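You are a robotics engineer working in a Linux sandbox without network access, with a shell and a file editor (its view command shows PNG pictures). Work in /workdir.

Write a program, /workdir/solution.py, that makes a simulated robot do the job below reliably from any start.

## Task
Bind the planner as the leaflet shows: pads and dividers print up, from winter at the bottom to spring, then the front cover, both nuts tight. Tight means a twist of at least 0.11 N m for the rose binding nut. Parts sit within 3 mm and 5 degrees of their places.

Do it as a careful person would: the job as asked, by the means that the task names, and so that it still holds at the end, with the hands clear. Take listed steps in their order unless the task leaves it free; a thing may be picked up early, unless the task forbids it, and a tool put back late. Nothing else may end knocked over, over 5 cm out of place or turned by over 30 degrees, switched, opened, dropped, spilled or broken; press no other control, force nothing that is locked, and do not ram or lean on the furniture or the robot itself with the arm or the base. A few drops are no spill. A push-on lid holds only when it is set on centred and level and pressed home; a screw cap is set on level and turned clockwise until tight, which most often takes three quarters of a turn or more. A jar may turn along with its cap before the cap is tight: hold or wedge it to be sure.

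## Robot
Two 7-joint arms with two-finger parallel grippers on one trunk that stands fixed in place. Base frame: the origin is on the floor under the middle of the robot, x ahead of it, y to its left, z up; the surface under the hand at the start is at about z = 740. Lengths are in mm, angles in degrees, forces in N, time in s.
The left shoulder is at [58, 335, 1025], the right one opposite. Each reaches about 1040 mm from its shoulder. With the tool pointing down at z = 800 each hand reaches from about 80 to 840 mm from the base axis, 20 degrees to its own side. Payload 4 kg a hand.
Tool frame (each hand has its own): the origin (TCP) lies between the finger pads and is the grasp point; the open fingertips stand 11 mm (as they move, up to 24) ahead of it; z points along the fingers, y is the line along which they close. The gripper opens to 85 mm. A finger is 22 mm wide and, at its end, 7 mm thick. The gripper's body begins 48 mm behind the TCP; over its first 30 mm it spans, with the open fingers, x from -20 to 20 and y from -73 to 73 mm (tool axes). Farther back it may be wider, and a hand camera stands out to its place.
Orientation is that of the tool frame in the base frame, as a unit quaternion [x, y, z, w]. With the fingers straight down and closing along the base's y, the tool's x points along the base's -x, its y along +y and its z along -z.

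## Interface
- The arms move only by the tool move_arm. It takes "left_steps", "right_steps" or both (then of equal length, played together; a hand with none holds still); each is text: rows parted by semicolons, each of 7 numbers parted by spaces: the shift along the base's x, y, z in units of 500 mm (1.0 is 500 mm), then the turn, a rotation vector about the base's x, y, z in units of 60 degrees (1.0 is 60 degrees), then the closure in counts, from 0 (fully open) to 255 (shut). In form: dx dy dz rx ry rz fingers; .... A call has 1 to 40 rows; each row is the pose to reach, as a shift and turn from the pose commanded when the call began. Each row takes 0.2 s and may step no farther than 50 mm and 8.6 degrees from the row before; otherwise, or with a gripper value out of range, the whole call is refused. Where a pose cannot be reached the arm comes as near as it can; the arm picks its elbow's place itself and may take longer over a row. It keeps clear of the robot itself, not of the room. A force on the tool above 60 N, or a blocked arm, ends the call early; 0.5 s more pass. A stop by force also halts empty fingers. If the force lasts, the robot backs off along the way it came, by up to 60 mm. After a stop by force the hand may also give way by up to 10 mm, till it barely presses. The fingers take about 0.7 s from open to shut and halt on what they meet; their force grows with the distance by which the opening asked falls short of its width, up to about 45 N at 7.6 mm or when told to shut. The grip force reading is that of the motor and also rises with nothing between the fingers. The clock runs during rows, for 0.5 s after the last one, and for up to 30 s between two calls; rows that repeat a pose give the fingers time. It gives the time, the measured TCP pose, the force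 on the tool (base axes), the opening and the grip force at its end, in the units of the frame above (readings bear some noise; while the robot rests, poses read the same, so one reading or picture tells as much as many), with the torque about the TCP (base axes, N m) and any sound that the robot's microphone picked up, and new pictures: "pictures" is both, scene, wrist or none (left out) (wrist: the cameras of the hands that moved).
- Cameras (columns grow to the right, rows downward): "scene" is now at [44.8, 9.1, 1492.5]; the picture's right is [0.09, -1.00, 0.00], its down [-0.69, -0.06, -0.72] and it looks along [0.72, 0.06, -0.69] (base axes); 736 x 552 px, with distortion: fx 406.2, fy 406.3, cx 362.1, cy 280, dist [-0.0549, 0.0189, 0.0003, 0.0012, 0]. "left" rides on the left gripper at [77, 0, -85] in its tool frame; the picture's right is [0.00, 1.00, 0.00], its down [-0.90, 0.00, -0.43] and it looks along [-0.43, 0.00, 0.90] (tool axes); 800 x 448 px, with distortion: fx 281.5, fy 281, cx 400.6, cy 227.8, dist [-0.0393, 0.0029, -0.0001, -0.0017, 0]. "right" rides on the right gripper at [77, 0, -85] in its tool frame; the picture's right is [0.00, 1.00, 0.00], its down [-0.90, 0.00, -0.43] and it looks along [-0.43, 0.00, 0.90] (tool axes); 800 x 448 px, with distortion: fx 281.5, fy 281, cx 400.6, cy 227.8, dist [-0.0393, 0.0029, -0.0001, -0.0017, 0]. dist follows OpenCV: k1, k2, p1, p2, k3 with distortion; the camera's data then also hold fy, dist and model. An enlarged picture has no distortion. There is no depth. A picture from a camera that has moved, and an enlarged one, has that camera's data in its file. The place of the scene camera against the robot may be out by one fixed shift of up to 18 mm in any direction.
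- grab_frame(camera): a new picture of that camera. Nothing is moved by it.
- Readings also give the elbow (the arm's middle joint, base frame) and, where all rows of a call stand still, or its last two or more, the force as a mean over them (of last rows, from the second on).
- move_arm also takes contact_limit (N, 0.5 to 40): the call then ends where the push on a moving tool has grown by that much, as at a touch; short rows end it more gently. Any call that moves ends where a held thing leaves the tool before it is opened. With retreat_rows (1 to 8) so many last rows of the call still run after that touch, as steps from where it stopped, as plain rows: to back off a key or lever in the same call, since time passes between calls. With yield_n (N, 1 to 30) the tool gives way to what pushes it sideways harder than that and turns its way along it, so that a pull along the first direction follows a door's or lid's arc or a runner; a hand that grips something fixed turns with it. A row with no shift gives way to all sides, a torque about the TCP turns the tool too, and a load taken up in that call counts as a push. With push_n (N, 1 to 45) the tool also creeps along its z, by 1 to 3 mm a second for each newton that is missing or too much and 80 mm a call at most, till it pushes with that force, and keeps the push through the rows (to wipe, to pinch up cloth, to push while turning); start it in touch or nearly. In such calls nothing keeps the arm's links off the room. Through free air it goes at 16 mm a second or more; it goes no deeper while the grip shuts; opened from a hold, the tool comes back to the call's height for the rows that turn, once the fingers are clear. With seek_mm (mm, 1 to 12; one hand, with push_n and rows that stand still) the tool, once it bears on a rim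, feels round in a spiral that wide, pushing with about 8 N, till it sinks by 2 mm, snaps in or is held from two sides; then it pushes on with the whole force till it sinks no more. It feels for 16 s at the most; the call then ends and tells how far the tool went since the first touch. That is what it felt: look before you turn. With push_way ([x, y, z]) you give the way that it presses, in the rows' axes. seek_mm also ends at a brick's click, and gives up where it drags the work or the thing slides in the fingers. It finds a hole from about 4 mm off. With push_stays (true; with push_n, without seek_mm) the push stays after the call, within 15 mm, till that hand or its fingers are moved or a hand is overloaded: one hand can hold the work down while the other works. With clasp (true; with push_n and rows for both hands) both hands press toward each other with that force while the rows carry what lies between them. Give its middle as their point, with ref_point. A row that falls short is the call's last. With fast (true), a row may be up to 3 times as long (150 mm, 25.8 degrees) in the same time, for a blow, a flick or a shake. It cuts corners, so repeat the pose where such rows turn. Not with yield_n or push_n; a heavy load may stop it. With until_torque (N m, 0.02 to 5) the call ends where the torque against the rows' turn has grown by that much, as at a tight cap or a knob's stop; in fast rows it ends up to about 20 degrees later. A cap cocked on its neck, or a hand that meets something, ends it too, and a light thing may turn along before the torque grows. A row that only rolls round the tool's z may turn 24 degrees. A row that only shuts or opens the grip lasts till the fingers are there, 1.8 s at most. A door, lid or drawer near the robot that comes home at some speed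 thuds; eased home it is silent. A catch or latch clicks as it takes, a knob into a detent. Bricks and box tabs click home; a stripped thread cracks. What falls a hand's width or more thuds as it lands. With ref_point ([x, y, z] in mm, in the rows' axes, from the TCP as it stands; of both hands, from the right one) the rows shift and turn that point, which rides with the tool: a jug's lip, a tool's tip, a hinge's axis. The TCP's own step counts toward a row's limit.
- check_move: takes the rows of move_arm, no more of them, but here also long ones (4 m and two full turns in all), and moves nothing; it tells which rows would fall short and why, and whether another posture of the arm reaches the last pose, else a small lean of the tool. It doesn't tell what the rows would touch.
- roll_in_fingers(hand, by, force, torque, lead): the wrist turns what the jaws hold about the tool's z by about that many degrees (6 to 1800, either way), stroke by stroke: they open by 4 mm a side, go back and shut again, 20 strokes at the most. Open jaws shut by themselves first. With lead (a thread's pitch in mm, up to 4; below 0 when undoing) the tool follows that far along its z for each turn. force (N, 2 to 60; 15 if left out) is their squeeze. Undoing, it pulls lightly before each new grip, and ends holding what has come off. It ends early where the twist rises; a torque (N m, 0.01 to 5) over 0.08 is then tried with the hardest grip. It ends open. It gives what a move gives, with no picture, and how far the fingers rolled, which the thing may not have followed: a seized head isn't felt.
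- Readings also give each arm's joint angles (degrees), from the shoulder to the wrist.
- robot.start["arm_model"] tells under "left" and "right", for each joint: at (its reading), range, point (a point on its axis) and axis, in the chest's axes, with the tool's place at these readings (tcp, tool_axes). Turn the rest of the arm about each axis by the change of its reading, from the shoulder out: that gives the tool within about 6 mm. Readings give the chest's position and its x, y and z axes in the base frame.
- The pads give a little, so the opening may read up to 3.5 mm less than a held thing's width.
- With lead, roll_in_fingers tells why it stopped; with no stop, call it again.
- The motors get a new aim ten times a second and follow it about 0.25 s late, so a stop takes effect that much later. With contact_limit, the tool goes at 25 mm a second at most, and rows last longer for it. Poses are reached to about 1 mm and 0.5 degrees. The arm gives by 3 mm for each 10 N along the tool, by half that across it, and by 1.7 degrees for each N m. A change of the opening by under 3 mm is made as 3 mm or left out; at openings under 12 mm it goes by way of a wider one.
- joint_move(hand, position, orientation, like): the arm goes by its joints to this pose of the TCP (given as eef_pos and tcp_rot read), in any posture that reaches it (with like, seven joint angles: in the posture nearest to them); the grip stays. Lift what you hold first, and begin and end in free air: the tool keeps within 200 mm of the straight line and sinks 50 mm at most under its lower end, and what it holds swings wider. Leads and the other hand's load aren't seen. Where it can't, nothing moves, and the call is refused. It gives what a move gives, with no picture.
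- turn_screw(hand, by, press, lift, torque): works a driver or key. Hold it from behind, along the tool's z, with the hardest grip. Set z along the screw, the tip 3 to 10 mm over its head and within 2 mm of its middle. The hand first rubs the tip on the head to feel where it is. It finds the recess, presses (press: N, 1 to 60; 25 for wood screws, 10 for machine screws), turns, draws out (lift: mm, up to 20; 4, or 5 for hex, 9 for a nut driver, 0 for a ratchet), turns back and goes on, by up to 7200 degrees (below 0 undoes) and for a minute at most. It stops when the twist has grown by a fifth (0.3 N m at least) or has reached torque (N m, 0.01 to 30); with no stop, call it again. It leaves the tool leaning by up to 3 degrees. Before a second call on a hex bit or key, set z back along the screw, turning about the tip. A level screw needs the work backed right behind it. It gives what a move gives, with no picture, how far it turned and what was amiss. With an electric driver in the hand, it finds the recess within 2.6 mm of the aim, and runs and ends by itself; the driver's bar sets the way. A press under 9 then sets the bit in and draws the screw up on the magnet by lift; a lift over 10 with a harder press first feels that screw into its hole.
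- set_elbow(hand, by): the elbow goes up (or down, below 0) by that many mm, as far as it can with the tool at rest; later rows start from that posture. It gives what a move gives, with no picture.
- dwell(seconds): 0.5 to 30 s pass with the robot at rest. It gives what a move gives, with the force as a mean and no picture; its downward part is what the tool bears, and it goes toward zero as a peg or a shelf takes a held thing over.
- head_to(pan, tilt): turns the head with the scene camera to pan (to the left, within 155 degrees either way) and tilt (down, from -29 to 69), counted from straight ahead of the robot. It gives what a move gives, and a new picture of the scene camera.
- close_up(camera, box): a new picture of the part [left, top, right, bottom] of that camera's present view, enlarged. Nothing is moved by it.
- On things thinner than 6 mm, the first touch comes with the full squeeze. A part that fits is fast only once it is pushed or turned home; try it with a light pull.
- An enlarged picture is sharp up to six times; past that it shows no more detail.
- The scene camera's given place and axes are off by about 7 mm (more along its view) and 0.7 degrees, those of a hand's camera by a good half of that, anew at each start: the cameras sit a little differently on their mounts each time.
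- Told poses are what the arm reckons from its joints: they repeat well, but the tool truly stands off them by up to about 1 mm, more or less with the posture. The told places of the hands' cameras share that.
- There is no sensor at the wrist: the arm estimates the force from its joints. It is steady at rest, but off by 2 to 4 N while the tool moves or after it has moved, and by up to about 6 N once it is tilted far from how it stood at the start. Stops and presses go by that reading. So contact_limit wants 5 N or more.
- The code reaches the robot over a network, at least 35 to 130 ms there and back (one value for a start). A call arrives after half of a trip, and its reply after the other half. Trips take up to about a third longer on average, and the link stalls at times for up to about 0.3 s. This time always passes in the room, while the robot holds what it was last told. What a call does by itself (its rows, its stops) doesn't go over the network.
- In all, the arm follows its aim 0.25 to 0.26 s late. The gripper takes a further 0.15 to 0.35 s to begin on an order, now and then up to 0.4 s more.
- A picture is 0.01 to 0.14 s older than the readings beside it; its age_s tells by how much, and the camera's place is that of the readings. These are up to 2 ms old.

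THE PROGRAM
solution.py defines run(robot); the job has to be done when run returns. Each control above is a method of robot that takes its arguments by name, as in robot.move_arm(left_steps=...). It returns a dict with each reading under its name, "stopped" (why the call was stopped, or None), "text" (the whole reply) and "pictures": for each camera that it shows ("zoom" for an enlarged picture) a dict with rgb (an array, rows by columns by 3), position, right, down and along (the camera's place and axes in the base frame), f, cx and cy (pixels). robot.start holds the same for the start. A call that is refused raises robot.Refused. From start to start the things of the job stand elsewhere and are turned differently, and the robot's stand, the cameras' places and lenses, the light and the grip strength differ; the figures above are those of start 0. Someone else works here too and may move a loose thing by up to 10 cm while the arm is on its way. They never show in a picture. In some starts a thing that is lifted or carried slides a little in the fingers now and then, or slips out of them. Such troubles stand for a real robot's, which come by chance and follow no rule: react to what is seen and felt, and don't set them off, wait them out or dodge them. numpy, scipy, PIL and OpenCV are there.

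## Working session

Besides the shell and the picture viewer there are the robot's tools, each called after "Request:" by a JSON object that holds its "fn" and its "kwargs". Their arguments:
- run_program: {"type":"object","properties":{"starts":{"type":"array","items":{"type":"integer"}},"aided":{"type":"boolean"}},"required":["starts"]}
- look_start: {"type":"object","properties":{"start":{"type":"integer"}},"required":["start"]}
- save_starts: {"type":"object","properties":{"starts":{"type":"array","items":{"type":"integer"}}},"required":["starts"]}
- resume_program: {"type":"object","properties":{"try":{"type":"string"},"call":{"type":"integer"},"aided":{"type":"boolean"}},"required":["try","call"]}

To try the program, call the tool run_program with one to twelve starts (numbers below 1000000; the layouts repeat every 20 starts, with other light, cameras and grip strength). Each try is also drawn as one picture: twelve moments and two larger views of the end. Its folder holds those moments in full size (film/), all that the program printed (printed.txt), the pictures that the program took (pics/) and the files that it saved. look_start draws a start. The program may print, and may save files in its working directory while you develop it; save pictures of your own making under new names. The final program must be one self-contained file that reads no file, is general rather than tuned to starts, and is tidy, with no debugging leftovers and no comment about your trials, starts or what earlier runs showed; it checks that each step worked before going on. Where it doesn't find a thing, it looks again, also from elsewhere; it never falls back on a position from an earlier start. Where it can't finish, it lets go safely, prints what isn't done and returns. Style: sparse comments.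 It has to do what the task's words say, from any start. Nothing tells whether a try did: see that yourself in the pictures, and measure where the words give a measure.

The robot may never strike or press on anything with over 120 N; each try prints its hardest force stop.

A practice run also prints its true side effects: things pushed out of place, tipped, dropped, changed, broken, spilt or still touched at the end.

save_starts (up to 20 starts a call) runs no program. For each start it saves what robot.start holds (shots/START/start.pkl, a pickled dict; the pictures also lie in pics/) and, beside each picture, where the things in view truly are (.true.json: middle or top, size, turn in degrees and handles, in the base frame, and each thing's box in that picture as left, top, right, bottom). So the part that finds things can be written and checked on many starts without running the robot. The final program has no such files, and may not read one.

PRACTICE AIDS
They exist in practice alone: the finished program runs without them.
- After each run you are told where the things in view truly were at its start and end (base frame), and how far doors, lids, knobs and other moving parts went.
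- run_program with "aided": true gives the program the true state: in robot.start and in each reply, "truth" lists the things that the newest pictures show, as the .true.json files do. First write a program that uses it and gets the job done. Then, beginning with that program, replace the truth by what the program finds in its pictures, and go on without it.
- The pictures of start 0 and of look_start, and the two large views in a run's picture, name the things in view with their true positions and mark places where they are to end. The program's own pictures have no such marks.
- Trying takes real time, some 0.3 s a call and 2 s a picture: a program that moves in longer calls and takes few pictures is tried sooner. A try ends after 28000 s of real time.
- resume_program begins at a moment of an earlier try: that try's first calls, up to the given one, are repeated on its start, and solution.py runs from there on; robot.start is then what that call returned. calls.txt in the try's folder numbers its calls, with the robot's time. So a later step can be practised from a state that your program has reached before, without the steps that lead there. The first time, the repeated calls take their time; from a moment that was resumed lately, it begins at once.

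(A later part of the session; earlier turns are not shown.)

```bash
cd /workdir; sed -n 1300,1740p dev/sol.py
```

```text
        return None

    def way_from_grip(self, sheet, middle, axes, grip):
        """Poses that lift the gripped sheet clear and let it hang over the free table."""
        arm, at, tool = grip[:3]
        held, centre = tool.T @ (middle - at), self.front(950)
        out, ahead, turned = arm.facing(centre), centre, tool
        if tool[2, 2] > -0.7:
            turned = turn(Z, out - bearing(tool[:, 2])) @ tool
            ahead = centre + max(0, 720 - np.linalg.norm(level(centre - arm.shoulder))) * heading(out)
        load = np.r_[hand_points(10) @ tool.T, middle - at + outline(sheet)[0] @ axes.T]
        for rise in range(90, 230, 20):
            up, ahead_at = at + rise * Z, ahead - turned @ held
            ahead_at[2] = max(ahead_at[2], up[2] - 20)
            if clearance(np.linspace(up, ahead_at, 12)[:, None] + load, self.obstacles()) > 15:
                break
        down = arm.hanging(centre + 70 * Z, twist(turned), 10)
        return [(up, tool), (ahead_at, turned), (centre - down @ held, down)]

    def way_to_grip(self, sheet, middle, axes, grip):
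        (up, tool), ahead, hung = self.way_from_grip(sheet, middle, axes, grip)
        return [hung, ahead, (up - 45 * level(tool[:, 2]), tool), (grip.at - 45 * tool[:, 2], tool)]

    def lift_sheet(self, sheet, middle, axes, grip):
        arm = grip.arm
        arm.opening = grip.opening
        self.missed.append(grip.at)
        arm.steer(*self.way_to_grip(sheet, middle, axes, grip))
        if arm.feel(grip.at, grip.tool) and np.linalg.norm(arm.at - grip.at) > 6:
            raise Retry("the fingers met something beside the %s" % sheet.name)
        arm.play([(grip.at, grip.tool, opening) for opening in np.arange(grip.opening, 12, -7)])
        self.pinch(arm, sheet)
        self.missed = []
        hold = holding((grip.pivot + grip.swing @ (middle - grip.pivot), grip.swing @ axes), (arm.at, arm.axes))
        up, ahead, hung = self.way_from_grip(sheet, middle, axes, grip)
        arm.steer(up, ahead)
        arm.raise_elbow()
        arm.steer(hung)
        self.check_hold(arm, sheet.thick, sheet.name)
        return hold

    def hand_over(self, sheet, giver, hold):
        """Passes the sheet to the other hand, which takes the edge opposite the holes if that is free."""
        taker = self.other(giver)
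        given = POST_AHEAD * Y - hold[1].T @ hold[0], hold[1].T
        for way in (Y, X, -X, -Y):
            taken = face_grip(sheet, way, taker.side)
            angle = wrapped(bearing(way) - bearing(given[1][:, 2]))
            hands = [at + hand_points(AJAR) @ axes.T for at, axes in (given, taken)]
            if abs(angle) > 60 and cdist(*hands).min() > 20:
                break
        pointing = turn(X, -giver.side * abs(angle) / 2) @ -Z
        axes = frame(giver.side * np.sign(angle) * X, pointing) @ frame(Z, unit(level(given[1][:, 2]))).T
        middle = self.front(np.interp(abs(angle), (90, 180), (900, 980)))
        (at, tool), (to, other_tool) = ((middle + axes @ at, axes @ tool) for at, tool in (given, taken))
        between = giver.hanging(middle + 70 * Z, (twist(giver.axes) + twist(tool)) / 2)
        giver.steer((middle + 20 * Z + between @ given[1].T @ given[0], between), (at, tool))
        self.check_hold(giver, sheet.thick, sheet.name)
        taker.opening = AJAR
        taker.steer(*((to - back * other_tool[:, 2], other_tool) for back in (90, 35)))
        if taker.feel(to, other_tool) and np.linalg.norm(taker.at - to) > 3:
            raise Retry("the hands did not meet on the %s" % sheet.name)
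        self.pinch(taker, sheet)
        giver.grip(AJAR)
        giver.steer((at - 90 * tool[:, 2], tool))
        self.withdraw(giver)
        return taker, holding((np.zeros(3), np.eye(3)), taken)

    def drag_risk(self, rim, normals, shift):
        """How hard a sheet with that rim would run into things, or sweep a nut off the table."""
        boxes, swept = self.obstacles(), rim + np.linspace(0, 1, 17)[:, None, None] * shift
        risk = 3 * max(0, min(0, clearance(rim, boxes)) - clearance(swept, boxes) - 2)
        for foot in self.loose_nuts:
            near = np.linalg.norm(level(swept - foot), axis=2) < NUT_RADIUS + 4
            hits = np.any(near & (swept[..., 2] < foot[2] + NUT_HEIGHT) & (normals @ shift > 0), 1)
            if hits.any():
                pushed = (1 - np.argmax(hits) / 16) * shift
                lost = foot[0] + pushed[0] < min(foot[0], self.edge + 35)
                risk += np.linalg.norm(pushed) / 6 + 100 * lost + 2 * max(0, 25 - clearance(foot + pushed + Z, boxes))
        return risk

    def plan_drag(self, sheet, middle, axes, stalls):
        """The shift that makes the sheet overhang the stack or the table, or takes it off what it leans on."""
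        if self.on_stack(middle) and stalls < 4:
            return level(self.jig - (45 + 2 * stalls) * heading(self.jig_yaw) - middle)
        goal, flat = self.edge + 16, lies_flat(middle, axes)
        rim, normals = (part @ axes.T for part in outline(sheet))
        lying = np.c_[rim[:, :2], np.full(len(rim), TABLE + 2)]
        nearest = goal if flat else min(middle[0] + 1, self.edge + 65)
        best, plan = np.inf, None
        for way in map(heading, range(0, 360, 15)):
            chance = 8 * min(stalls, 3) * self.rng.random()
            for length in ((goal - middle[0]) / min(way[0], -0.01), 45, 70, 95, 120):
                end = middle + length * way
                if not 4 + 20 * (stalls > 0) < length < 200 or end[0] < nearest - 2:
                    continue
                cost = self.drag_risk(middle + rim, normals, length * way) + chance
                cost += length / 40 + abs(end[1] - self.jig[1]) / 30 + (end[0] - goal) / 20 + 5 * (end[0] > goal + 1)
                cost += self.drag_risk(level(end) + lying, normals, (goal - end[0]) * X) / (3 if flat else 10)
                cost += max(0, 4 - clearance(level(end) + lying, self.obstacles()))
                if not flat:
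                    cost -= min(length, 90) * (0.5 + 0.5 * way @ unit(level(axes[:, 2]) + 1e-6)) / 3
                if cost < best:
                    best, plan = cost, length * way
        if best > 90:
            raise Stuck("there is no way to slide the %s clear" % sheet.name)
        return plan

    def drag_spot(self, sheet, middle, axes, shift, stalls):
        """Where to press for the drag: over what bears the sheet, so that it neither tips nor wedges."""
        if lies_flat(middle, axes):
            return middle + 12 * X
        face = plane(middle, axes[:, 0], axes[:, 1], sheet.length / 2 - 12, sheet.depth / 2 - 10, 3).reshape(-1, 3)
        if stalls % 3 == 2:
            return self.rng.choice(face[face[:, 0] > min(middle[0], self.edge + 20)])
        if self.on_stack(middle):
            aim = middle + np.clip(self.post(0)[0] - 22 - middle[0], 0, 18) * X
            return face[np.argmin(np.linalg.norm(level(face - aim), axis=1))]
        borne = face[distances(face - sheet.thick / 2 * Z, self.obstacles()) < 5]
        if not len(borne):
            downhill = unit(np.cross(axes[:, 2], np.cross(axes[:, 2], Z)) + 1e-9)
            return middle + downhill * (25 * (middle[0] > self.edge + 50) if axes[2, 2] > 0.96 else -25)
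        along = (borne - middle) @ unit(shift) if axes[2, 2] > 0.98 else 3 * borne[:, 2]
        return borne[np.argmin(along + np.linalg.norm(np.cross(borne - middle, unit(shift)), axis=1) / 3)]

    def drag_sheet(self, sheet, middle, axes, stalls):
        """Slides the sheet under the shut fingertips; after drags that stalled, it tries other ways and spots."""
        shift = self.plan_drag(sheet, middle, axes, stalls)
        spot = self.drag_spot(sheet, middle, axes, shift, stalls) + sheet.thick / 2 * Z
        hand, options = hand_points(0), []
        boxes = self.obstacles() + [sheet_box(sheet, middle, axes)]
        for arm, swing in product(self.arms, range(-90, 91, 30)):
            farthest = max(spot, spot + shift, key=lambda place: np.linalg.norm(place - arm.shoulder))
            tool = arm.hanging(farthest + 70 * Z, arm.facing(spot) + swing)
            at = spot - FINGERTIP * tool[:, 2]
            room = min(clearance(at + hand[hand[:, 2] < -20] @ tool.T, boxes),
                       clearance(np.linspace(at, at + shift, 8)[:, None] + hand[hand[:, 2] < 0] @ tool.T, boxes[:-1]))
            strain = np.linalg.norm(at - arm.shoulder) / 100 + max(map(arm.overreach, (at[1], at[1] + shift[1])))
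            options.append((min(room, 20) - abs(swing) / 30 - strain, arm, at, tool))
        _, arm, at, tool = max(options, key=lambda option: option[0])
        arm.opening = SHUT
        arm.go((np.r_[at[:2], max(at[2] + 60, 930)], tool), (at + 25 * Z, tool), settle=2)
        arm.feel(at - 8 * Z, tool, limit=6)
        rows = arm.path([(arm.at, tool)] * 3 + [(arm.at + shift, tool)], 4 if lies_flat(middle, axes) else 2)
        arm.play(rows, push_n=10, push_way=[0, 0, -1])
        arm.shift(40 * Z, step=15)
        self.withdraw(arm)

    # ------------------------------------------------------------ nuts

    def room(self, points, foot):
        """Least distance of the points from whatever stands round a nut at `foot`."""
        nuts = [block(nut, 0, 11, 11, nut[2] + 20) for nut in self.loose_nuts if np.linalg.norm(nut - foot) > 15]
        boxes = self.obstacles() + nuts + [rack.base() for rack in self.racks]
        return clearance(points, [box for box in boxes if TABLE + box.half[2] > foot[2] + 2])

    def plan_grip(self, arm, foot, leans, yaws=None):
        """The roomiest grip on a nut at `foot`, or None."""
        points, facing = hand_points(LOOSE), arm.facing(foot)
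        swings = range(-90, 91, 10) if yaws is None else wrapped(np.array(yaws) - facing)
        best, plan = -np.inf, None
        for lean, swing in product(leans, swings):
            if abs(swing) > (40 if lean > 20 else 91 if abs(lean) > 10 else 155):
                continue
            for back in (0,) if lean > 47 else (2.5,) if lean > 20 else (2.5, 7, 11, 16, 19.5):
                at, axes = nut_grip(foot, lean, facing + swing, back)
                in_reach = arm.reaches(at, axes) and arm.reaches(self.aloft(at), axes)
                if in_reach and not (arm.side * swing * lean < 0 and arm.sticks_out(at, axes)):
                    room = self.room(at + points @ axes.T, foot)
                    merit = min(room, 9) - abs(swing) / 30 - abs(back - 11) / 10
                    if merit > best:
                        best, plan = merit, NutGrip(room, lean, facing + swing, back)
        return plan

    def aloft(self, at):
        return np.r_[at[:2], self.stack_top + 48]

    def free_spot(self, arm, lean):
        """A clear place on the table where the arm can let go of a nut at that lean, and the yaw for it."""
        best, found = -np.inf, None
        for x, y in product((55, 70, 90, 115), range(-100, 101, 25)):
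            foot = np.array([self.edge + x, y, TABLE])
            facing, room = arm.facing(foot), self.room(foot[None] + 5 * Z, foot - 20 * Z)
            plan = self.plan_grip(arm, foot, [lean], facing + np.arange(-90, 91, 30))
            if plan and plan.room > 3 and room > 22:
                merit = min(room, 70, x) - abs(y - self.jig[1] / 2) / 20 - abs(plan.yaw - facing) / 4
                if merit > best:
                    best, found = merit, (foot, plan.yaw)
        return found

    def stroke(self, arm):
        """The lean at which the arm can swing round its post, and the yaws where a stroke begins and ends."""
        post = self.post(arm.side)
        facing = arm.facing(post)
        for half, most in ((42, 40), (33, 46), (27, 50)):
            for lean in range(30, most + 1):
                if arm.reaches(*nut_grip(post + 10 * heading(facing), lean, facing + half)):
                    return lean, facing + half, facing - half
        raise Stuck("the %s post is out of reach" % arm.name)

    def search_nuts(self, arm):
        """Places where a loose nut seems to lie, the likeliest first."""
        for x, offsets in ((600, (90, -20)), (680, (300, 160)), (680, (-220, -100))):
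            viewer = arm if offsets[0] > 0 else self.other(arm)
            self.make_way(viewer)
            views = [self.overview(viewer, self.jig[1] + arm.side * out, x) for out in offsets]
            spots = find_nuts(views, TABLE) + find_nuts(views, self.stack_top)
            spots = sorted((spot for spot in spots if self.may_be_loose(spot[1])), key=lambda spot: -spot[0])
            self.loose_nuts = [foot for score, foot in spots if score > 0.7][:2]
            yield from sorted(self.loose_nuts, key=lambda foot: -arm.side * foot[1])
            yield from [foot for score, foot in spots if score <= 0.7][:2]

    def floor_under(self, face):
        if clearance(np.r_[face[:2], TABLE], [rack.base() for rack in self.racks] + self.jig_boxes()) > 0:
            return TABLE
        return self.stack_top if self.on_stack(face) else max(face[2] - NUT_HEIGHT, TABLE)

    def may_be_loose(self, foot):
        on_jig = np.all(np.abs((foot - self.jig) @ turn(Z, self.jig_yaw))[:2] < (70, 93))
        mounted = any(np.linalg.norm(level(foot - tip)) < 14 for tip in self.capped.values())
        return on_jig == (foot[2] > JIG_TOP) and not mounted and self.edge < foot[0] < self.jig[0] + 70

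    def leans_on_post(self, foot):
        return any(np.linalg.norm(level(foot - self.post(side))) < 15 for side in (-1, 1))

    def inspect_nut(self, arm, foot):
        """Looks straight down on the place; gives the nut with the way its bore faces, or None."""
        for attempt in range(3):
            yaw = arm.facing(foot)
            above = np.r_[foot[:2], max(foot[2] + 215, self.stack_top + 150)]
            arm.aim(above - 10 * heading(yaw), leaning(36, yaw))
            near = [spot for score, spot in find_nuts([arm.look()], foot[2]) if self.may_be_loose(spot)
                    and np.linalg.norm(spot - foot) < (125 if score > 0.75 else 15)]
            if not near:
                return None
            seen = min(near, key=lambda spot: np.linalg.norm(spot - foot))
            moved, foot = np.linalg.norm(seen - foot) > 15, seen
            if not moved:
                break
        view = arm.zoom(foot + 10 * Z, 48)
        face = find_nut_face(view, foot + NUT_HEIGHT * Z, 8)
        if face is not None:
            return Nut(np.r_[face[:2], self.floor_under(face)], Z if shows_bore(view, face, X, Y) else -Z)
        found = find_nut_on_edge(view, foot + NUT_RADIUS * Z)
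        if found is None:
            return Nut(foot, -Z) if self.leans_on_post(foot) else None
        middle, axis = found
        axis = axis * np.sign(axis @ heading(yaw))
        aside = above - 100 * axis - 45 * (1 - axis @ heading(yaw)) * heading(yaw)
        arm.aim(aside, leaning(36, arm.facing(aside)))
        near_face = middle - NUT_HEIGHT / 2 * axis
        toward = shows_bore(arm.zoom(near_face, 48), near_face, np.cross(Z, axis), Z)
        return Nut(middle - NUT_RADIUS * Z, -axis if toward else axis)

    def pick_nut(self, arm, foot, plan):
        at, axes = nut_grip(foot, *plan[1:])
        arm.opening = LOOSE
        arm.swing_to(np.r_[at[:2], max(at[2] + 60, self.stack_top + 35)], axes)
        arm.go((at + (22 if plan.room > 0 else 65) * Z, axes), settle=1)
        if arm.feel(at, axes, limit=7) and arm.at[2] > at[2] + (2 if plan.room > 0 else 7):
            raise Retry("the fingers met something above the nut")
        arm.grip(SHUT)
        if not NUT_HEIGHT - 3.5 < arm.width < 2 * NUT_RADIUS + 4:
            arm.grip(LOOSE)
            raise Retry("the fingers did not close on the nut")

    def lift_nut(self, arm):
        arm.go((self.aloft(arm.at), arm.axes), step=20)
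        self.check_hold(arm, NUT_HEIGHT, "nut")

    @staticmethod
    def nut_moves(nut):
        """Ways to take a nut and tip it toward lying on its bore, the best first: leans, yaws, change of lean."""
        plain, ahead = (0, 10, -10, 20, 35), bearing(nut.bore)
        if abs(nut.bore[2]) < 0.5:
            square = ahead + np.add.outer(range(0, 360, 90), (0, -15, 15)).ravel()
            return [([50], [ahead], -55), ([0], [ahead + 180], 55), (plain, square, 0)]
        return [([58], None, -74), ([-12], None, 72)] * int(nut.bore[2] > 0) + [(plain, None, 0)]

    def rearrange_nut(self, first, nut):
        """Sets a nut down on a clear spot, tipped where that is needed and possible; gives the spot."""
        for (leans, yaws, tip), arm in product(self.nut_moves(nut), (first, self.other(first))):
            plan = self.plan_grip(arm, nut.foot, leans, yaws)
            usable = plan and plan.room > (0 if tip else -4) and arm.overreach(nut.foot[1]) < 20
            spot = usable and self.free_spot(arm, plan.lean + tip)
            if spot:
                self.make_way(arm)
                self.move_nut(arm, nut, plan, leaning(plan.lean + tip, spot[1]), spot[0])
                self.withdraw(arm)
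                return spot[0]
        raise Retry("there is no room to take the nut")

    def move_nut(self, arm, nut, plan, axes, spot):
        self.pick_nut(arm, nut.foot, plan)

        def half_height(bore):
            return NUT_HEIGHT / 2 * abs(bore[2]) + NUT_RADIUS * np.linalg.norm(level(bore))

        held = arm.axes.T @ (nut.foot + half_height(nut.bore) * Z - arm.at)
        height = max(half_height(axes @ arm.axes.T @ nut.bore), -((hand_points(23) - held) @ axes[2]).min())
        at = spot + (height + 1.5) * Z - axes @ held
        self.lift_nut(arm)
        arm.swing_to(self.aloft(at), axes)
        arm.go((at + 12 * Z, axes), step=30)
        self.check_hold(arm, NUT_HEIGHT, "nut")
        arm.feel(at, axes, limit=6)
        arm.grip(28.0)
        arm.grip(LOOSE)
        arm.shift(60 * Z, step=20)

    def fetch_nut(self, arm, lean):
        """Takes a nut that lies on its bore, at the lean that the post needs."""
        for foot in self.search_nuts(arm):
            for attempt in range(8):
                viewer = self.other(arm) if arm.overreach(foot[1]) else arm
                self.make_way(viewer)
                nut = self.inspect_nut(viewer, foot)
                if nut is None:
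                    break
                self.loose_nuts = [other for other in self.loose_nuts if np.linalg.norm(other - nut.foot) > 15]
                ready = viewer is arm and nut.bore[2] < -0.5 and not self.leans_on_post(nut.foot)
                plan = ready and self.plan_grip(arm, nut.foot, [lean])
                if plan and plan.room > 2.5:
                    self.pick_nut(arm, nut.foot, plan)
                    return nut
                foot = self.rearrange_nut(viewer, nut)
        raise Retry("no loose nut was found")

    def fit_nut(self, arm):
        if arm not in self.capped:
            self.hover(arm, self.post(arm.side))
            face = self.face_on_post(arm, self.post(arm.side), POST_TOP - 2)
            self.capped[arm] = self.mount_nut(arm) if face is None else np.r_[face[:2], POST_TOP]
        self.tighten_nut(arm, self.capped[arm])

    def hover(self, arm, tip):
        """Brings the open fingers just above where a nut on that post would be."""
        at, axes = nut_grip(tip + 13 * Z, *self.stroke(arm)[:2])
        arm.opening = LOOSE
        arm.go((at + 25 * Z, axes), (at, axes), settle=2)

    def mount_nut(self, arm):
        """Sets a nut on the arm's post and keeps hold of it; gives the post's tip."""
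        lean, start, _ = self.stroke(arm)
        nut = self.fetch_nut(arm, lean)
        held = arm.axes.T @ (nut.foot + NUT_HEIGHT * Z - arm.at)
        self.lift_nut(arm)
        axes, ahead, tip = leaning(lean, start), heading(start), self.post(arm.side)
        for attempt in range(4):
            beside = tip - 23 * ahead + (NUT_HEIGHT + 7) * Z - axes @ held
            arm.go((beside + 12 * Z, axes), (beside, axes), step=30, settle=2)
            self.check_hold(arm, 2 * NUT_RADIUS, "nut")
            view = arm.zoom(tip - 15 * ahead + 10 * Z, 50)
            face, seen = find_nut_face(view, arm.at + arm.axes @ held, 9), find_tip(view, self.post(arm.side))
            if face is None or seen is None:
                continue
            held, tip = arm.axes.T @ (face - arm.at), seen
            for height in (4, 2.5):
                arm.go((tip + (NUT_HEIGHT + height) * Z - axes @ held, axes), step=10, settle=1)
            arm.shift(-7 * Z, step=1.5, settle=1)
            self.check_hold(arm, 2 * NUT_RADIUS, "nut")
            face = find_nut_face(arm.zoom(tip + 10 * Z, 40), arm.at + arm.axes @ held, 6)
            if face is None or np.linalg.norm(level(face - tip)) < 1.6:
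                return tip
            arm.shift(10 * Z, step=5)
        self.set_nut_aside(arm, lean, held)
        raise Retry("the nut did not go onto the post")

    def set_nut_aside(self, arm, lean, held):
        spot = self.free_spot(arm, lean)
        if spot:
            axes = leaning(lean, spot[1])
            at = spot[0] + (NUT_HEIGHT + 8) * Z - axes @ held
            arm.go((np.r_[at[:2], arm.at[2] + 10], axes), (at, axes), step=30)

    @staticmethod
    def face_on_post(arm, tip, foot):
        for half_width, lower in ((40, 0), (60, 4)):
            face = find_nut_face(arm.zoom(tip, half_width), np.r_[tip[:2], foot - lower + NUT_HEIGHT], 5)
            if face is not None and np.linalg.norm(level(face - tip)) < 3.5:
                return face
        return None

    def nut_level(self, arm, tip, guess):
        """Height of the underside of the nut on that post."""
        face = self.face_on_post(arm, tip, guess)
        if face is None:
            del self.capped[arm]
            raise Retry("the %s nut is not on its post" % arm.name)
        return face[2] - NUT_HEIGHT

    def tighten_nut(self, arm, tip):
        """Turns the nut clockwise in strokes until it is down and stays put for three turns of the full grip."""
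        lean, start, end = self.stroke(arm)
        yaws, per_turn = np.linspace(start, end, 12), 4 if start - end > 75 else 6
        seat, foot, levels = self.stack_top, POST_TOP - 2, []

        def row(yaw, opening):
            return (*nut_grip(np.r_[tip[:2], max(foot, seat + 0.5)], lean, yaw, 0.5), opening)

        if not arm.loaded:
            self.hover(arm, tip)
            foot = min(foot, self.nut_level(arm, tip, foot))
            arm.feel(*row(start, LOOSE)[:2])
        for count in range(20 * per_turn):
            braced = arm.loaded
            at, axes = arm.commanded if braced else row(start, SHUT)[:2]
            grip = [] if braced else [(at, axes, LOOSE), (at, axes, SHUT)]
            press = 2.5 * (foot > POST_TOP - 3 and not braced)
            spins = [turn(Z, yaw - start) for yaw in yaws[1:]]
            if arm.play(grip + [(tip + spin @ (at - tip) - press * Z, spin @ axes, SHUT) for spin in spins], braced):
                raise Retry("a stroke on the %s nut was stopped" % arm.name)
            if not self.holds(arm, 2 * NUT_RADIUS):
                arm.grip(LOOSE)
                raise Retry("the fingers did not close on the %s nut" % arm.name)
            foot -= THREAD_PITCH / per_turn
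            back = [(*arm.commanded, LOOSE)] + [row(yaw, LOOSE) for yaw in yaws[-2::-1]]
            if arm.play(back + back[-1:], braced=True):
                raise Retry("the fingers caught on the %s nut" % arm.name)
            if count % per_turn == 0:
                levels.append(self.nut_level(arm, tip, max(foot, seat)))
                foot = min(levels[-2:])
                if len(levels) > 3 and np.ptp(levels[-4:]) < 1.1 * THREAD_PITCH and foot < seat + 4:
                    arm.shift(45 * Z, step=15)
                    return self.withdraw(arm)
        raise Stuck("the %s nut does not come down" % arm.name)


def run(robot):
    job = Job(robot)
    try:
        job.work()
        print("The planner is bound.")
    except Stuck as trouble:
        with suppress(Stuck):
            job.clear_hands()
        print("Stopped: %s. Not done: %s." % (trouble, ", ".join(job.to_do)))
```

```bash
cd /workdir; cat dev/dbg.py; echo -------; cat dev/mkresume.py; echo -------; cat dev/e14.py; echo ------; cat dev/brief.sh; ls runs | tail -40
```

```text
# ======== development logging
import time as _time, traceback as _tb
np.set_printoptions(precision=2, suppress=True, linewidth=250)
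_N = [0]
def _short(v):
    if isinstance(v, (tuple, list)) and not hasattr(v, "_fields"): return "(" + ", ".join(_short(x) for x in list(v)[:5]) + ")"
    if isinstance(v, dict): return "{..}"
    if isinstance(v, (float, np.floating)): return "%.2f" % v
    if isinstance(v, Grip): return "%s at %s z %s y %s open %.0f dip %.0f" % (v.arm.name, v.at, v.tool[:, 2], v.tool[:, 1], v.opening, np.linalg.norm(turn_between(np.eye(3), v.swing)))
    if isinstance(v, Sheet): return v.name
    if isinstance(v, Arm): return v.name
    if isinstance(v, np.ndarray): return str(v).replace("\n", "")
    if isinstance(v, (Job, Rack, View)): return "-"
    return str(v)
def _wrap(f, name, before=False):
    def g(*a, **k):
        if before: print("##", name, _short(a[1:]))
        r = f(*a, **k)
        if not before or r is not None: print("   =", name, _short(r))
        return r
    return g
for _n in "find_jig calibrate find_slots find_edge find_holes find_tip sheet_rise shows_print find_nuts find_nut_face shows_bore find_nut_on_edge find_stray find_table_edge".split():
    globals()[_n] = _wrap(globals()[_n], _n)
for _n in "survey bind mount_nut tighten_nut nut_level inspect_nut pick_nut rearrange_nut clear_hands refind_rack free_spot has_dropped_home in_slot read_sheet plan_face_grip lift_sheet hand_over plan_drag drag_spot".split():
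    if hasattr(Job, _n): setattr(Job, _n, _wrap(getattr(Job, _n), _n, _n != "nut_level"))
class _Robot:
    def __init__(s, r): s._r = r; s.start = r.start; s.Refused = r.Refused
    def __getattr__(s, n):
        f = getattr(s._r, n)
        def g(**k):
            try: r = f(**k)
            except s.Refused as e: print("REFUSED", n, e); raise
            _N[0] += 1
            h = k.get("hand") or ("left" if "left_steps" in k else "right" if "right_steps" in k else None)
            if n == "check_move": print("%3d check" % _N[0], h, r["text"][:200].replace("\n", " "))
            elif h:
                g_ = lambda key: np.array(r[h + "_" + key])
                print("%3d t=%.1f %s %s p%s e%.0f q%s F%s T%s w%.1f g%.0f %s" % (_N[0], r["clock"], n[:4], h[0], g_("eef_pos"), g_("elbow")[1], g_("joint angles").round().astype(int), g_("wrist_force"), g_("ft_torque"), g_("gripper_width"), g_("finger_force"), "STOP " + r["stopped"] if r["stopped"] else ""))
                for line in r["text"].splitlines():
                    if any(w in line for w in ("heard", "sound", "crack", "thud", "click")): print("   SOUND", line)
            else: print("%3d pic %s %s" % (_N[0], n, k.get("camera")))
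            s.truth = r.get("truth") or getattr(s, "__dict__").get("truth")
            if isinstance(s.truth, dict): s.truth = s.truth["things"]
            return r
        return g
_calibrate = calibrate
def calibrate(views, eyes, *a):
    r = _calibrate(views, eyes, *a)
    print("EYES", [(e.mount.round(3).tolist(), e.gain.round(3).tolist()) for e in eyes]); return r
_run = run
def run(robot): _run(_Robot(robot))

_finish = _run
def run(robot):
    try: _finish(_Robot(robot))
    finally: print(" " * 2500)
-------
import sys, re, logs, numpy as np
run=sys.argv[1]
L=open(run+'/printed.txt').read().splitlines()
eyes=[l for l in L if l.startswith('EYES')][-1][5:]
cal=logs.nums([l for l in L if '= calibrate' in l][-1])
edge=logs.nums([l for l in L if '= find_table_edge' in l][-1])[0]
slots=[logs.nums(l)[1:5].tolist() for l in L if '= find_slots' in l][-2:]
print(f'''

def run(robot):
    robot.start["pictures"] = {{n: robot.grab_frame(camera=n)["pictures"][n] for n in ("left", "right")}}
    robot = _Robot(robot)
    job = Job(robot)
    for arm, (m, g) in zip(job.arms, {eyes}):
        arm.eye.mount, arm.eye.gain = np.array(m), np.array(g, np.float32)
    job.jig, job.jig_yaw, job.edge = np.array({cal[:3].tolist()}), {cal[3]}, {edge}
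    job.bound, job.lifted = list(ORDER), dict.fromkeys(ORDER, 1)
    for s, sheets in zip({slots}, (DIVIDERS + [FRONT_COVER], PADS)):
        job.racks.append(Rack(job.arms[int(s[1] < job.jig[1])], dict.fromkeys(sheets, 0), np.array(s[:3]), s[3]))
    job.capped[job.arms[0]] = job.post(1)
    def nuts(): return [(t["centre"], t["tilt"]) for t in robot.truth or [] if t["name"] == "rose binding nut"]
    inspect = Job.inspect_nut
    def inspect_nut(self, arm, foot):
        r = inspect(self, arm, foot); print("## seen", r and (r.foot, r.bore), "TRUTH", nuts()); return r
    Job.inspect_nut = inspect_nut
    try:
        for arm in job.arms[::-1]:
            job.persist(job.fit_nut, arm, tries=5)
        print("## ALL DONE")
    except Stuck as e:
        print("Stopped:", e)
    finally: print(" " * 2500)
''')
-------


def run(robot):
    robot = _Robot(robot)
    job = Job(robot)
    rng = np.random.default_rng(int(np.asarray(robot.start["pictures"]["scene"]["rgb"]).sum()) + SEED)
    plan = {a.name: [int(rng.integers(*ROWS)) for _ in range(DROPS)] for a in job.arms}
    fetch = Job.fetch_nut
    def nuts(): return [(t["centre"], t["tilt"]) for t in robot.truth or [] if t["name"] == "rose binding nut"]
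    def fetch_nut(self, arm, lean):
        if max(a.reply["clock"] for a in self.arms) > LIMIT: raise Stuck("test time is up")
        nut = fetch(self, arm, lean)
        if plan[arm.name]:
            row = plan[arm.name].pop(); play, left = arm.play, [row]
            def cut(rows, *a, **k):
                n = left[0]; left[0] -= len(rows)
                if n >= len(rows): return play(rows, *a, **k)
                print("## DROP nut row", row, "at", rows[n][0])
                del arm.play
                play(rows[:n] + [(p, r, 30) for p, r, _ in rows[n:n + 3]])
                raise Retry("dropped on purpose")
            arm.play = cut
        return nut
    Job.fetch_nut = fetch_nut
    inspect = Job.inspect_nut
    def inspect_nut(self, arm, foot):
        r = inspect(self, arm, foot); print("## seen", r and (r.foot, r.bore), "TRUTH", nuts()); return r
    Job.inspect_nut = inspect_nut
    def tighten_nut(self, arm, tip):
        print("## ON POST", arm.name, nuts()); arm.grip(LOOSE); arm.shift(45 * Z); self.withdraw(arm)
    Job.tighten_nut = tighten_nut
    try:
        job.persist(job.survey)
        while len(job.bound) < COUNT:
            job.persist(job.bind, ORDER[len(job.bound)])
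        for arm in job.arms:
            job.persist(job.fit_nut, arm, tries=DROPS + 4)
        print("## ALL DONE")
    except Stuck as e:
        print("Stopped:", e)
    finally: print(" " * 2500)
------
#!/bin/bash
# condensed log
grep -E "^##|Trying|While|STOP|SOUND|REFUSED|Stopped|bound|Traceback|Error|= plan_|= drag_spot|= in_slot|= has_dropped_home True|= find_stray" "$1/printed.txt" | grep -vE "carry_sheet|thread_sheet|## in_slot|## has_drop|## clear_hands|## plan_|## drag_spot|## read_sheet|## lift_sheet|as much as was asked" | sed -E 's/ T\[[^]]*\]//; s/array//g; s/  +/ /g' | cut -c1-${2:-200}
020_start8
021_start14
022_start14
023_start20
023_start21
023_start22
023_start23
023_start24
023_start25
023_start26
023_start27
023_start28
023_start29
023_start30
023_start31
024_start30
025_start30
026_start30
027_start12
027_start13
027_start16
027_start19
028_start12
029_start19
030_start1
030_start11
030_start3
030_start8
031_start32
031_start33
031_start34
031_start35
031_start36
031_start37
031_start38
031_start39
031_start43
031_start46
031_start47
031_start51
```

```bash
cd /workdir; grep -nE "^(36[5-9]|37[0-9]|38[0-2]) |Trying" runs/031_start34/printed.txt | cut -c1-200 | head -40; sed -n 370,382p runs/031_start34/calls.txt | cut -c1-160
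```

```text
524:365 t=744.4 move r p[ 571.8   89.8 1008.2] e-122 q[ 56  37  14  68  14  57 -52] F[ 1.  -0.7 -0.5] T[ 0.01  0.11 -0.08] w85.1 g0 
525:366 pic grab_frame right
529:367 t=746.6 move r p[597.   59.  845.7] e-181 q[ 33  42  -4  98  30   4 -28] F[-0.6 -0.1  0.6] T[-0.12  0.16 -0.15] w85.1 g0 
530:368 pic grab_frame right
532:369 pic close_up right
537:370 t=748.3 move r p[607.8  67.1 789.2] e-152 q[ 35  49  -1  96  29   0 -28] F[-0.4 -1.2 -0.4] T[ 0.26 -0.08 -0.22] w34.4 g0 
538:371 t=749.8 move r p[607.7  66.7 766.6] e-137 q[ 37  52   2  96  28  -2 -29] F[-0.2 -0.6  0.9] T[-0.14  0.22  0.12] w34.4 g0 
539:372 t=751.0 move r p[608.2  67.  767. ] e-137 q[ 37  52   2  96  28  -2 -29] F[-0.5 -0.8  0.5] T[-0.07  0.05  0.  ] w22.6 g34 
540:373 t=752.7 move r p[608.3  66.9 857.7] e-189 q[ 31  42  -8  94  28  10 -26] F[ 0.5 -1.  -0.4] T[ 0.09  0.06 -0.23] w0.0 g28 STOP stopped in row 5 (right hand): the held thing left the tool; the c
541:Trying again: the right hand did not arrive (stopped in row 5 (right hand): the held thing left the tool; the commanded pose is now the measured one)
543:374 t=753.9 move r p[608.   65.9 959.8] e-236 q[ 25  35 -18  88  24  26 -19] F[ 0.5 -1.3 -0.5] T[0.11 0.07 0.04] w0.0 g28 
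544:375 t=757.3 join r p[ 589.3 -280.5 1010.8] e-342 q[ -2  33 -12  69   7  79 -10] F[2.5 0.1 0.1] T[-0.15  0.48 -0.07] w0.0 g28 
545:376 t=760.5 move r p[803.9  23.7 856.4] e-279 q[  8  73 -36  30   8  58  52] F[ 0.4 -1.3  0.3] T[ 0.03  0.17 -0.03] w34.0 g0 
546:377 pic close_up right
548:378 pic close_up right
551:379 t=763.8 move r p[ 572.   -20.4 1009.2] e-190 q[ 49  27  14  86  14  47 -46] F[ 0.8 -0.6 -0.1] T[-0.12  0.04 -0.07] w85.1 g0 
552:380 pic grab_frame right
553:381 t=765.4 move r p[ 572.    90.2 1008.5] e-122 q[ 56  37  14  68  14  56 -52] F[ 1.  -1.1 -0.3] T[-0.05  0.18 -0.12] w85.1 g0 
554:382 pic grab_frame right
589:Trying again: the right hand did not arrive (stopped in row 5 (right hand): the arm was blocked (upper arm on something outside); the commanded pose is now the measured one)
614:Trying again: the right hand did not arrive (stopped in row 5 (right hand): the arm was blocked (upper arm on something outside); the commanded pose is now the measured one)
639:Trying again: the right hand did not arrive (stopped in row 5 (right hand): the arm was blocked (upper arm on something outside); the commanded pose is now the measured one)
664:Trying again: the right hand did not arrive (stopped in row 5 (right hand): the arm was blocked (upper arm on something outside); the commanded pose is now the measured one)
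689:Trying again: the right hand did not arrive (stopped in row 5 (right hand): the arm was blocked (upper arm on something outside); the commanded pose is now the measured one)
714:Trying again: the right hand did not arrive (stopped in row 5 (right hand): the arm was blocked (upper arm on something outside); the commanded pose is now the measured one)
739:Trying again: the right hand did not arrive (stopped in row 5 (right hand): the arm was blocked (upper arm on something outside); the commanded pose is now the measured one)
764:Trying again: the right hand did not arrive (stopped in row 5 (right hand): the arm was blocked (upper arm on something outside); the commanded pose is now the measured one)
789:Trying again: the right hand did not arrive (stopped in row 5 (right hand): the arm was blocked (upper arm on something outside); the commanded pose is now the measured one)
814:Trying again: the right hand did not arrive (stopped in row 5 (right hand): the arm was blocked (upper arm on something outside); the commanded pose is now the measured one)
839:Trying again: the right hand did not arrive (stopped in row 5 (right hand): the arm was blocked (upper arm on something outside); the commanded pose is now the measured one)
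370 748.3 s move_arm
371 749.8 s move_arm
372 751.0 s move_arm
373 752.7 s move_arm
374 753.9 s move_arm
375 757.3 s joint_move
376 760.5 s move_arm
377 760.6 s close_up
378 760.7 s close_up
379 763.8 s move_arm
380 763.9 s grab_frame
381 765.4 s move_arm
382 765.5 s grab_frame
```

```bash
cd /workdir/dev; cp sol.py sol_v8.py; (cat sol.py dbg.py; python3 mkresume.py ../runs/031_start34) > ../solution.py; tail -30 ../solution.py
```

```text
_finish = _run
def run(robot):
    try: _finish(_Robot(robot))
    finally: print(" " * 2500)


def run(robot):
    robot.start["pictures"] = {n: robot.grab_frame(camera=n)["pictures"][n] for n in ("left", "right")}
    robot = _Robot(robot)
    job = Job(robot)
    for arm, (m, g) in zip(job.arms, [([-4.261, 3.561, -1.471, -0.046, 0.498, 0.238], [0.8980000019073486, 0.9829999804496765, 1.11899995803833]), ([1.949, -2.242, -0.673, 0.143, -0.014, -0.045], [0.8980000019073486, 0.9829999804496765, 1.11899995803833])]):
        arm.eye.mount, arm.eye.gain = np.array(m), np.array(g, np.float32)
    job.jig, job.jig_yaw, job.edge = np.array([764.42, 69.76, 778.0]), -0.12, 525.42
    job.bound, job.lifted = list(ORDER), dict.fromkeys(ORDER, 1)
    for s, sheets in zip([[669.12, 358.37, 861.0, -12.0], [711.81, -177.37, 853.0, -33.0]], (DIVIDERS + [FRONT_COVER], PADS)):
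        job.racks.append(Rack(job.arms[int(s[1] < job.jig[1])], dict.fromkeys(sheets, 0), np.array(s[:3]), s[3]))
    job.capped[job.arms[0]] = job.post(1)
    def nuts(): return [(t["centre"], t["tilt"]) for t in robot.truth or [] if t["name"] == "rose binding nut"]
    inspect = Job.inspect_nut
    def inspect_nut(self, arm, foot):
        r = inspect(self, arm, foot); print("## seen", r and (r.foot, r.bore), "TRUTH", nuts()); return r
    Job.inspect_nut = inspect_nut
    try:
        for arm in job.arms[::-1]:
            job.persist(job.fit_nut, arm, tries=5)
        print("## ALL DONE")
    except Stuck as e:
        print("Stopped:", e)
    finally: print(" " * 2500)
```

Request:
{"fn": "resume_program", "kwargs": {"try": "031_start34", "call": 375, "aided": true}}

```text
start 34: the program ran to its end; ended at 1355 s after 231 calls; force stops 0; side effects: none; picture: runs/032_start34/film.png
truly, at the start (base frame, mm): blue page pad middle [706.0, -198.0, 800.0], turned -34.0 degrees; blue tab divider middle [680.0, 398.0, 807.0], turned 169.0 degrees; orange page pad middle [751.0, -132.0, 800.0], turned -34.0 degrees; orange tab divider middle [657.0, 280.0, 807.0], turned 169.0 degrees; yellow page pad middle [683.0, -231.0, 800.0], turned -34.0 degrees; yellow tab divider middle [688.0, 437.0, 807.0], turned 169.0 degrees; green page pad middle [728.0, -165.0, 800.0], turned -34.0 degrees; green tab divider middle [664.0, 319.0, 807.0], turned 169.0 degrees; planner front cover middle [672.0, 358.0, 804.0], turned 169.0 degrees; rose binding nut middle [640.0, 144.0, 746.0], turned -101.0 degrees; rose binding nut middle [614.0, 71.0, 746.0], turned -127.0 degrees; tab rack middle [672.0, 358.0, 771.0], turned -101.0 degrees; planner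 back cover middle [765.0, 70.0, 796.0], turned -90.0 degrees
truly, at the end (base frame, mm): blue page pad middle [764.0, 70.0, 780.0], turned -90.0 degrees; blue tab divider middle [757.0, 70.0, 784.0], turned -90.0 degrees; orange page pad middle [764.0, 70.0, 787.0], turned -90.0 degrees; orange tab divider middle [758.0, 70.0, 791.0], turned -90.0 degrees; yellow page pad middle [764.0, 70.0, 794.0], turned -90.0 degrees; yellow tab divider middle [758.0, 71.0, 798.0], turned -91.0 degrees; green page pad middle [764.0, 70.0, 801.0], turned -90.0 degrees; green tab divider middle [757.0, 70.0, 805.0], turned -90.0 degrees; planner front cover middle [764.0, 71.0, 807.0], turned -90.0 degrees; rose binding nut middle [806.0, 110.0, 815.0], turned -109.0 degrees; rose binding nut middle [806.0, 30.0, 815.0], turned 18.0 degrees; tab rack middle [672.0, 358.0, 771.0], turned -101.0 degrees; pad rack middle [717.0, -181.0, 771.0], turned -124.0 degrees; planner back cover middle [765.0, 70.0, 796.0], turned -90.0 degrees
```

```bash
cd /workdir; dev/brief.sh runs/032_start34 220; grep -E "nut_level" runs/032_start34/printed.txt | awk '{printf "%s ", $3}'; echo; grep -oE " [lr] p\[[^]]*\] e-?[0-9]+" runs/032_start34/printed.txt | awk '{print $1, $NF}' | sed 's/e//' | sort -k2 -n | sed -n '1p;$p'
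```

```text
## mount_nut (right)
## inspect_nut (right, [598. 82.5 740. ])
## seen (([597.63, 82.9 , 740. ]), ([0., 0., 1.])) TRUTH [([806.0, 109.0, 815.0], 0), ([598.0, 83.0, 746.0], 180)]
## rearrange_nut (right, Nut(foot=([597.63, 82.9 , 740. ]), bore=([0., 0., 1.])))
## free_spot (right, -16)
## pick_nut (right, [597.63 82.9 740. ], NutGrip(room=np.float64(72.8764588460221), lean=58, yaw=np.float64(37.75488879800636), back=0))
## inspect_nut (right, [595.42 -50. 740. ])
## seen (([599.37, -48.32, 740. ]), ([0.88, 0.47, 0. ])) TRUTH [([806.0, 109.0, 815.0], 0), ([600.0, -49.0, 752.0], 90)]
## rearrange_nut (right, Nut(foot=([599.37, -48.32, 740. ]), bore=([0.88, 0.47, 0. ])))
## free_spot (right, -5)
## pick_nut (right, [599.37 -48.32 740. ], NutGrip(room=np.float64(63.893272051483635), lean=50, yaw=np.float64(27.979473114013672), back=0))
## inspect_nut (right, [595.42 25. 740. ])
## seen (([602.94, 30.45, 740. ]), ([-0., -0., -1.])) TRUTH [([806.0, 109.0, 815.0], 0), ([603.0, 31.0, 746.0], 0)]
## pick_nut (right, [602.94 30.45 740. ], NutGrip(room=np.float64(65.68501601871665), lean=38, yaw=np.float64(33.84692664157886), back=2.5))
## tighten_nut (right, [805.04 29.17 817. ])
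## tighten_nut (left, [806. 109.67 817. ])
Trying again: the fingers did not close on the left nut
## tighten_nut (left, [806. 109.67 817. ])
Trying again: the fingers did not close on the left nut
## tighten_nut (left, [806. 109.67 817. ])
Trying again: the fingers did not close on the left nut
## tighten_nut (left, [806. 109.67 817. ])
Trying again: the fingers did not close on the left nut
## tighten_nut (left, [806. 109.67 817. ])
## ALL DONE
814.14 813.43 812.20 811.48 810.40 809.51 808.66 808.37 808.21 808.23 808.29 808.76 808.56 808.60 808.20 808.58 808.24 808.51 808.87 808.63 808.38 808.65 
r -351
l 380
```

```bash
cd /workdir; awk '/## tighten_nut \(right/{f=1} f' runs/032_start34/printed.txt | grep -E "^ ?[0-9]+ t=|Trying|nut_level|##" | sed -E 's/ q\[[^]]*\]//; s/  +/ /g' | cut -c1-150 | grep -vE "w3[34]\.[0-9] g0 $" | head -150
```

```text
## tighten_nut (right, [805.04 29.17 817. ])
 56 t=837.7 move r p[797.8 31.2 841.4] e-60 F[3.1 1.3 0.1] T[0.09 0.01 0.05] w21.8 g34 
 = nut_level 814.14
 59 t=845.1 move r p[799.7 30.7 839.7] e-59 F[ 1.6 -0.2 2.9] T[ 0.02 0.21 -0.13] w22.6 g34 
 61 t=852.2 move r p[799.3 30.9 840.9] e-58 F[ 0. -0.2 -0.9] T[ 0.14 -0.05 -0.09] w22.9 g35 
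 63 t=860.3 move r p[798.7 30.9 840.4] e-58 F[-0.1 0.7 -1.8] T[-0.04 -0.12 -0.1 ] w22.9 g34 
 65 t=868.4 move r p[798.6 31. 839.4] e-58 F[ 1.3 2. -1. ] T[-0.09 -0.15 0.03] w22.9 g35 
 = nut_level 813.43
 68 t=876.5 move r p[799.8 31. 839.7] e-58 F[ 0. -2.5 -0.8] T[ 0.02 -0.09 -0.11] w22.6 g35 
 70 t=884.9 move r p[798.6 31.1 840. ] e-57 F[ 1. 0.7 -0.8] T[ 0.04 0.03 -0.09] w22.6 g35 
 72 t=892.0 move r p[799.4 30.7 839.8] e-57 F[ 1.3 0.4 -0.8] T[-0.15 -0.14 -0.08] w22.9 g35 
 74 t=899.1 move r p[799.3 30.8 839. ] e-55 F[ 3.1 0.2 -0.1] T[-0.02 -0.08 -0.12] w22.9 g35 
 = nut_level 812.20
 77 t=906.3 move r p[798.6 30.7 838.4] e-58 F[ 1.4 -0.1 -0.5] T[ 0.01 0.1 -0.11] w22.9 g35 
 79 t=914.2 move r p[799.3 30.8 837.5] e-59 F[ 0.2 0. -1.8] T[-0.04 -0.09 0.06] w22.6 g35 
 81 t=922.2 move r p[799. 30.9 838.2] e-58 F[ 0.2 0.1 -0.1] T[ 0.07 -0.01 0.08] w22.6 g35 
 83 t=929.3 move r p[799. 30.9 837.5] e-54 F[-0.1 0.2 -0.6] T[-0.07 -0.02 -0.1 ] w22.9 g35 
 = nut_level 811.48
 86 t=936.6 move r p[799.2 30.9 838.1] e-55 F[ 0.7 -0.3 -0.3] T[-0.06 -0.05 -0.14] w22.9 g35 
 88 t=944.5 move r p[798.9 31.1 837.1] e-57 F[-0.4 0.5 -1.2] T[ 0.05 -0.14 -0.05] w22.9 g35 
 90 t=952.6 move r p[799.1 30.9 837.3] e-56 F[ 0.7 -1.2 -0.3] T[0.17 0.13 0. ] w22.6 g35 
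 92 t=959.9 move r p[799.3 30.7 837.1] e-59 F[ 0.2 0.6 -0.9] T[-0.14 -0.13 -0.11] w22.6 g35 
 = nut_level 810.40
 95 t=967.3 move r p[798.7 30.9 837. ] e-57 F[ 1.2 0.6 -0.2] T[-0.02 0.11 0. ] w22.9 g34 
 97 t=974.6 move r p[798.2 31.1 836.8] e-55 F[1. 0.6 0.3] T[ 0.03 0.11 -0.1 ] w22.9 g35 
 99 t=981.8 move r p[799.3 30.9 836.5] e-56 F[ 2.7 -0.7 -0.4] T[ 0.06 -0.11 -0.1 ] w22.9 g35 
101 t=989.3 move r p[799.1 30.6 836.1] e-58 F[ 0.2 1.2 -1.4] T[-0.18 -0.05 -0.2 ] w22.6 g35 
 = nut_level 809.51
104 t=996.5 move r p[799. 31. 835.9] e-56 F[ 3.4 1.6 -1.3] T[-0.15 -0.29 -0.17] w22.6 g34 
106 t=1003.7 move r p[798.8 31. 835.7] e-57 F[0.8 0.4 0.3] T[ 0.03 0.14 -0.09] w22.9 g35 
108 t=1011.0 move r p[798.9 30.9 835.5] e-54 F[ 2.4 0.1 -0.9] T[-0.19 -0.1 -0.04] w22.9 g35 
110 t=1018.1 move r p[799.3 30.9 835.3] e-56 F[ 2.3 1.1 -0.4] T[-0.12 0.09 -0.15] w22.9 g35 
 = nut_level 808.66
113 t=1026.3 move r p[799.1 30.8 835.5] e-57 F[ 0.9 0.2 -1.2] T[-0.08 0.04 0.03] w22.6 g34 
115 t=1034.4 move r p[798.4 31.3 836.4] e-57 F[-0.3 0.5 0. ] T[-0.18 -0.01 -0.23] w22.9 g35 
117 t=1041.7 move r p[799.2 31. 836.7] e-57 F[-0.2 -0.1 1.6] T[-0.02 -0.15 -0.17] w22.9 g35 
119 t=1048.9 move r p[798.4 31.2 837.4] e-59 F[-0.4 -0.6 1.1] T[ 0.08 -0.1 0.02] w22.9 g34 
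 = nut_level 808.37
122 t=1056.0 move r p[798.6 31.2 837. ] e-58 F[-0.7 0.5 -1.4] T[-0.04 -0.13 -0.11] w22.9 g35 
124 t=1063.9 move r p[798.1 31.5 836.2] e-55 F[ 0.1 0. -0.4] T[-0.1 -0.01 0.03] w22.9 g36 
126 t=1071.2 move r p[798.8 31.1 836. ] e-57 F[-0.4 0.9 0.1] T[ 0. 0.1 -0.02] w22.9 g34 
128 t=1078.6 move r p[798.3 31.2 836.6] e-57 F[-1.4 2.6 0.6] T[-0.1 -0.2 0.03] w22.9 g34 
 = nut_level 808.21
131 t=1085.9 move r p[798.1 31. 836.6] e-58 F[0. 0. 0.1] T[-0.1 -0.03 -0.02] w22.9 g35 
133 t=1093.0 move r p[799.1 30.8 836.6] e-57 F[-1.1 -0.9 1.9] T[ 0.13 -0.11 0.07] w22.9 g35 
135 t=1100.3 move r p[798.6 31.3 836.4] e-54 F[-0.1 -1.2 -1.3] T[ 0.09 -0.15 0.2 ] w22.9 g34 
137 t=1107.9 move r p[798.6 31.2 836.3] e-53 F[ 0.7 -0.5 -0.2] T[0.03 0.12 0.05] w22.9 g35 
 = nut_level 808.23
## tighten_nut (left, [806. 109.67 817. ])
 = nut_level 808.29
146 t=1126.8 move l p[806.6 106.8 839.1] e377 F[ 2.1 -4.3 -3.5] T[-0.34 -0.16 -0.05] w22.6 g35 
 = nut_level 808.76
149 t=1135.5 move l p[805.9 107.9 839.2] e371 F[ 4. -2.5 -2. ] T[-0.38 0.15 0.01] w22.6 g35 
151 t=1143.1 move l p[803.9 112.5 837.4] e372 F[-0.8 1.5 1.1] T[-0.25 0.1 0.16] w22.6 g35 
153 t=1150.2 move l p[807.7 101.9 847.3] e369 F[ 3.7 -7.7 3.9] T[-0.62 -0.58 0. ] w0.0 g25 
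Trying again: the fingers did not close on the left nut
## clear_hands ()
## tighten_nut (left, [806. 109.67 817. ])
 = nut_level 808.56
162 t=1168.2 move l p[805.9 107.5 839.5] e379 F[ 5.7 -3.2 1.4] T[-0.36 0.09 0. ] w21.8 g35 
 = nut_level 808.60
165 t=1176.7 move l p[805.6 107.8 838.9] e380 F[ 2.9 -5.2 -1. ] T[-0.14 -0.05 0.25] w21.8 g34 
167 t=1184.8 move l p[808.3 101.7 847.5] e377 F[ 7.4 -9.1 5.1] T[-0.8 -0.24 -0.12] w0.0 g25 
Trying again: the fingers did not close on the left nut
## clear_hands ()
## tighten_nut (left, [806. 109.67 817. ])
 = nut_level 808.20
176 t=1204.0 move l p[806.2 107.2 840.4] e377 F[ 3.7 -6.3 0.3] T[-0.24 -0.02 0.06] w21.8 g35 
 = nut_level 808.58
179 t=1211.9 move l p[809.1 102.1 846.9] e379 F[ 8.8 -11.5 3.2] T[-0.45 -0.1 -0.04] w0.0 g25 
Trying again: the fingers did not close on the left nut
## clear_hands ()
## tighten_nut (left, [806. 109.67 817. ])
 = nut_level 808.24
188 t=1230.3 move l p[810. 102.2 847.1] e378 F[10.2 -9.1 4.1] T[-0.61 -0.37 -0.07] w0.0 g25 
Trying again: the fingers did not close on the left nut
## clear_hands ()
## tighten_nut (left, [806. 109.67 817. ])
 = nut_level 808.51
197 t=1249.1 move l p[806.1 106.9 839.5] e379 F[ 4.8 -5. -0.4] T[-0.32 0.36 0.14] w21.8 g35 
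 = nut_level 808.87
200 t=1256.8 move l p[806.3 107.4 839.6] e376 F[ 5. -5.5 -0.7] T[-0.37 0.23 0.17] w21.8 g35 
202 t=1264.8 move l p[806.1 107. 839.2] e373 F[ 3.3 -5.2 -0.7] T[-0.39 -0.31 0.16] w21.8 g34 
204 t=1272.3 move l p[804.6 110.1 838.3] e373 F[ 3.6 -1.7 -1.5] T[-0.35 0.01 0.01] w22.6 g35 
206 t=1279.9 move l p[806. 107.4 839.7] e369 F[ 5. -4.5 -0.2] T[-0.25 -0.16 -0.04] w21.8 g35 
 = nut_level 808.63
209 t=1288.2 move l p[806.1 107.5 840. ] e368 F[ 4.1 -4.7 -1.8] T[-0.45 -0.17 0.17] w21.8 g35 
211 t=1296.1 move l p[806.1 107.5 839.6] e367 F[ 3.7 -4.5 -1.7] T[-0.5 -0.05 0.21] w21.8 g35 
213 t=1304.5 move l p[806.3 107.5 839.1] e366 F[ 3.6 -4.3 0. ] T[-0.52 -0.03 0.08] w21.8 g35 
215 t=1312.1 move l p[805.9 107.5 839.2] e366 F[ 4.1 -4.3 -1.4] T[-0.51 -0.04 0.21] w21.8 g35 
 = nut_level 808.38
218 t=1320.1 move l p[806. 107.6 839.8] e362 F[ 2.5 -4.5 -0.2] T[-0.47 -0.14 0.28] w21.8 g33 
220 t=1328.0 move l p[806.1 107.4 839.3] e361 F[ 6.1 -6.2 0. ] T[-0.13 0.18 0.02] w21.8 g35 
222 t=1336.1 move l p[806.1 107.4 838.6] e361 F[ 2.6 -4.6 -0.7] T[-0.41 -0.22 0.2 ] w21.8 g35 
224 t=1344.2 move l p[806.3 106.8 837.7] e359 F[ 7.5 -6.1 -1.9] T[-0.34 0.07 0.04] w22.6 g35 
 = nut_level 808.65
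## ALL DONE
```

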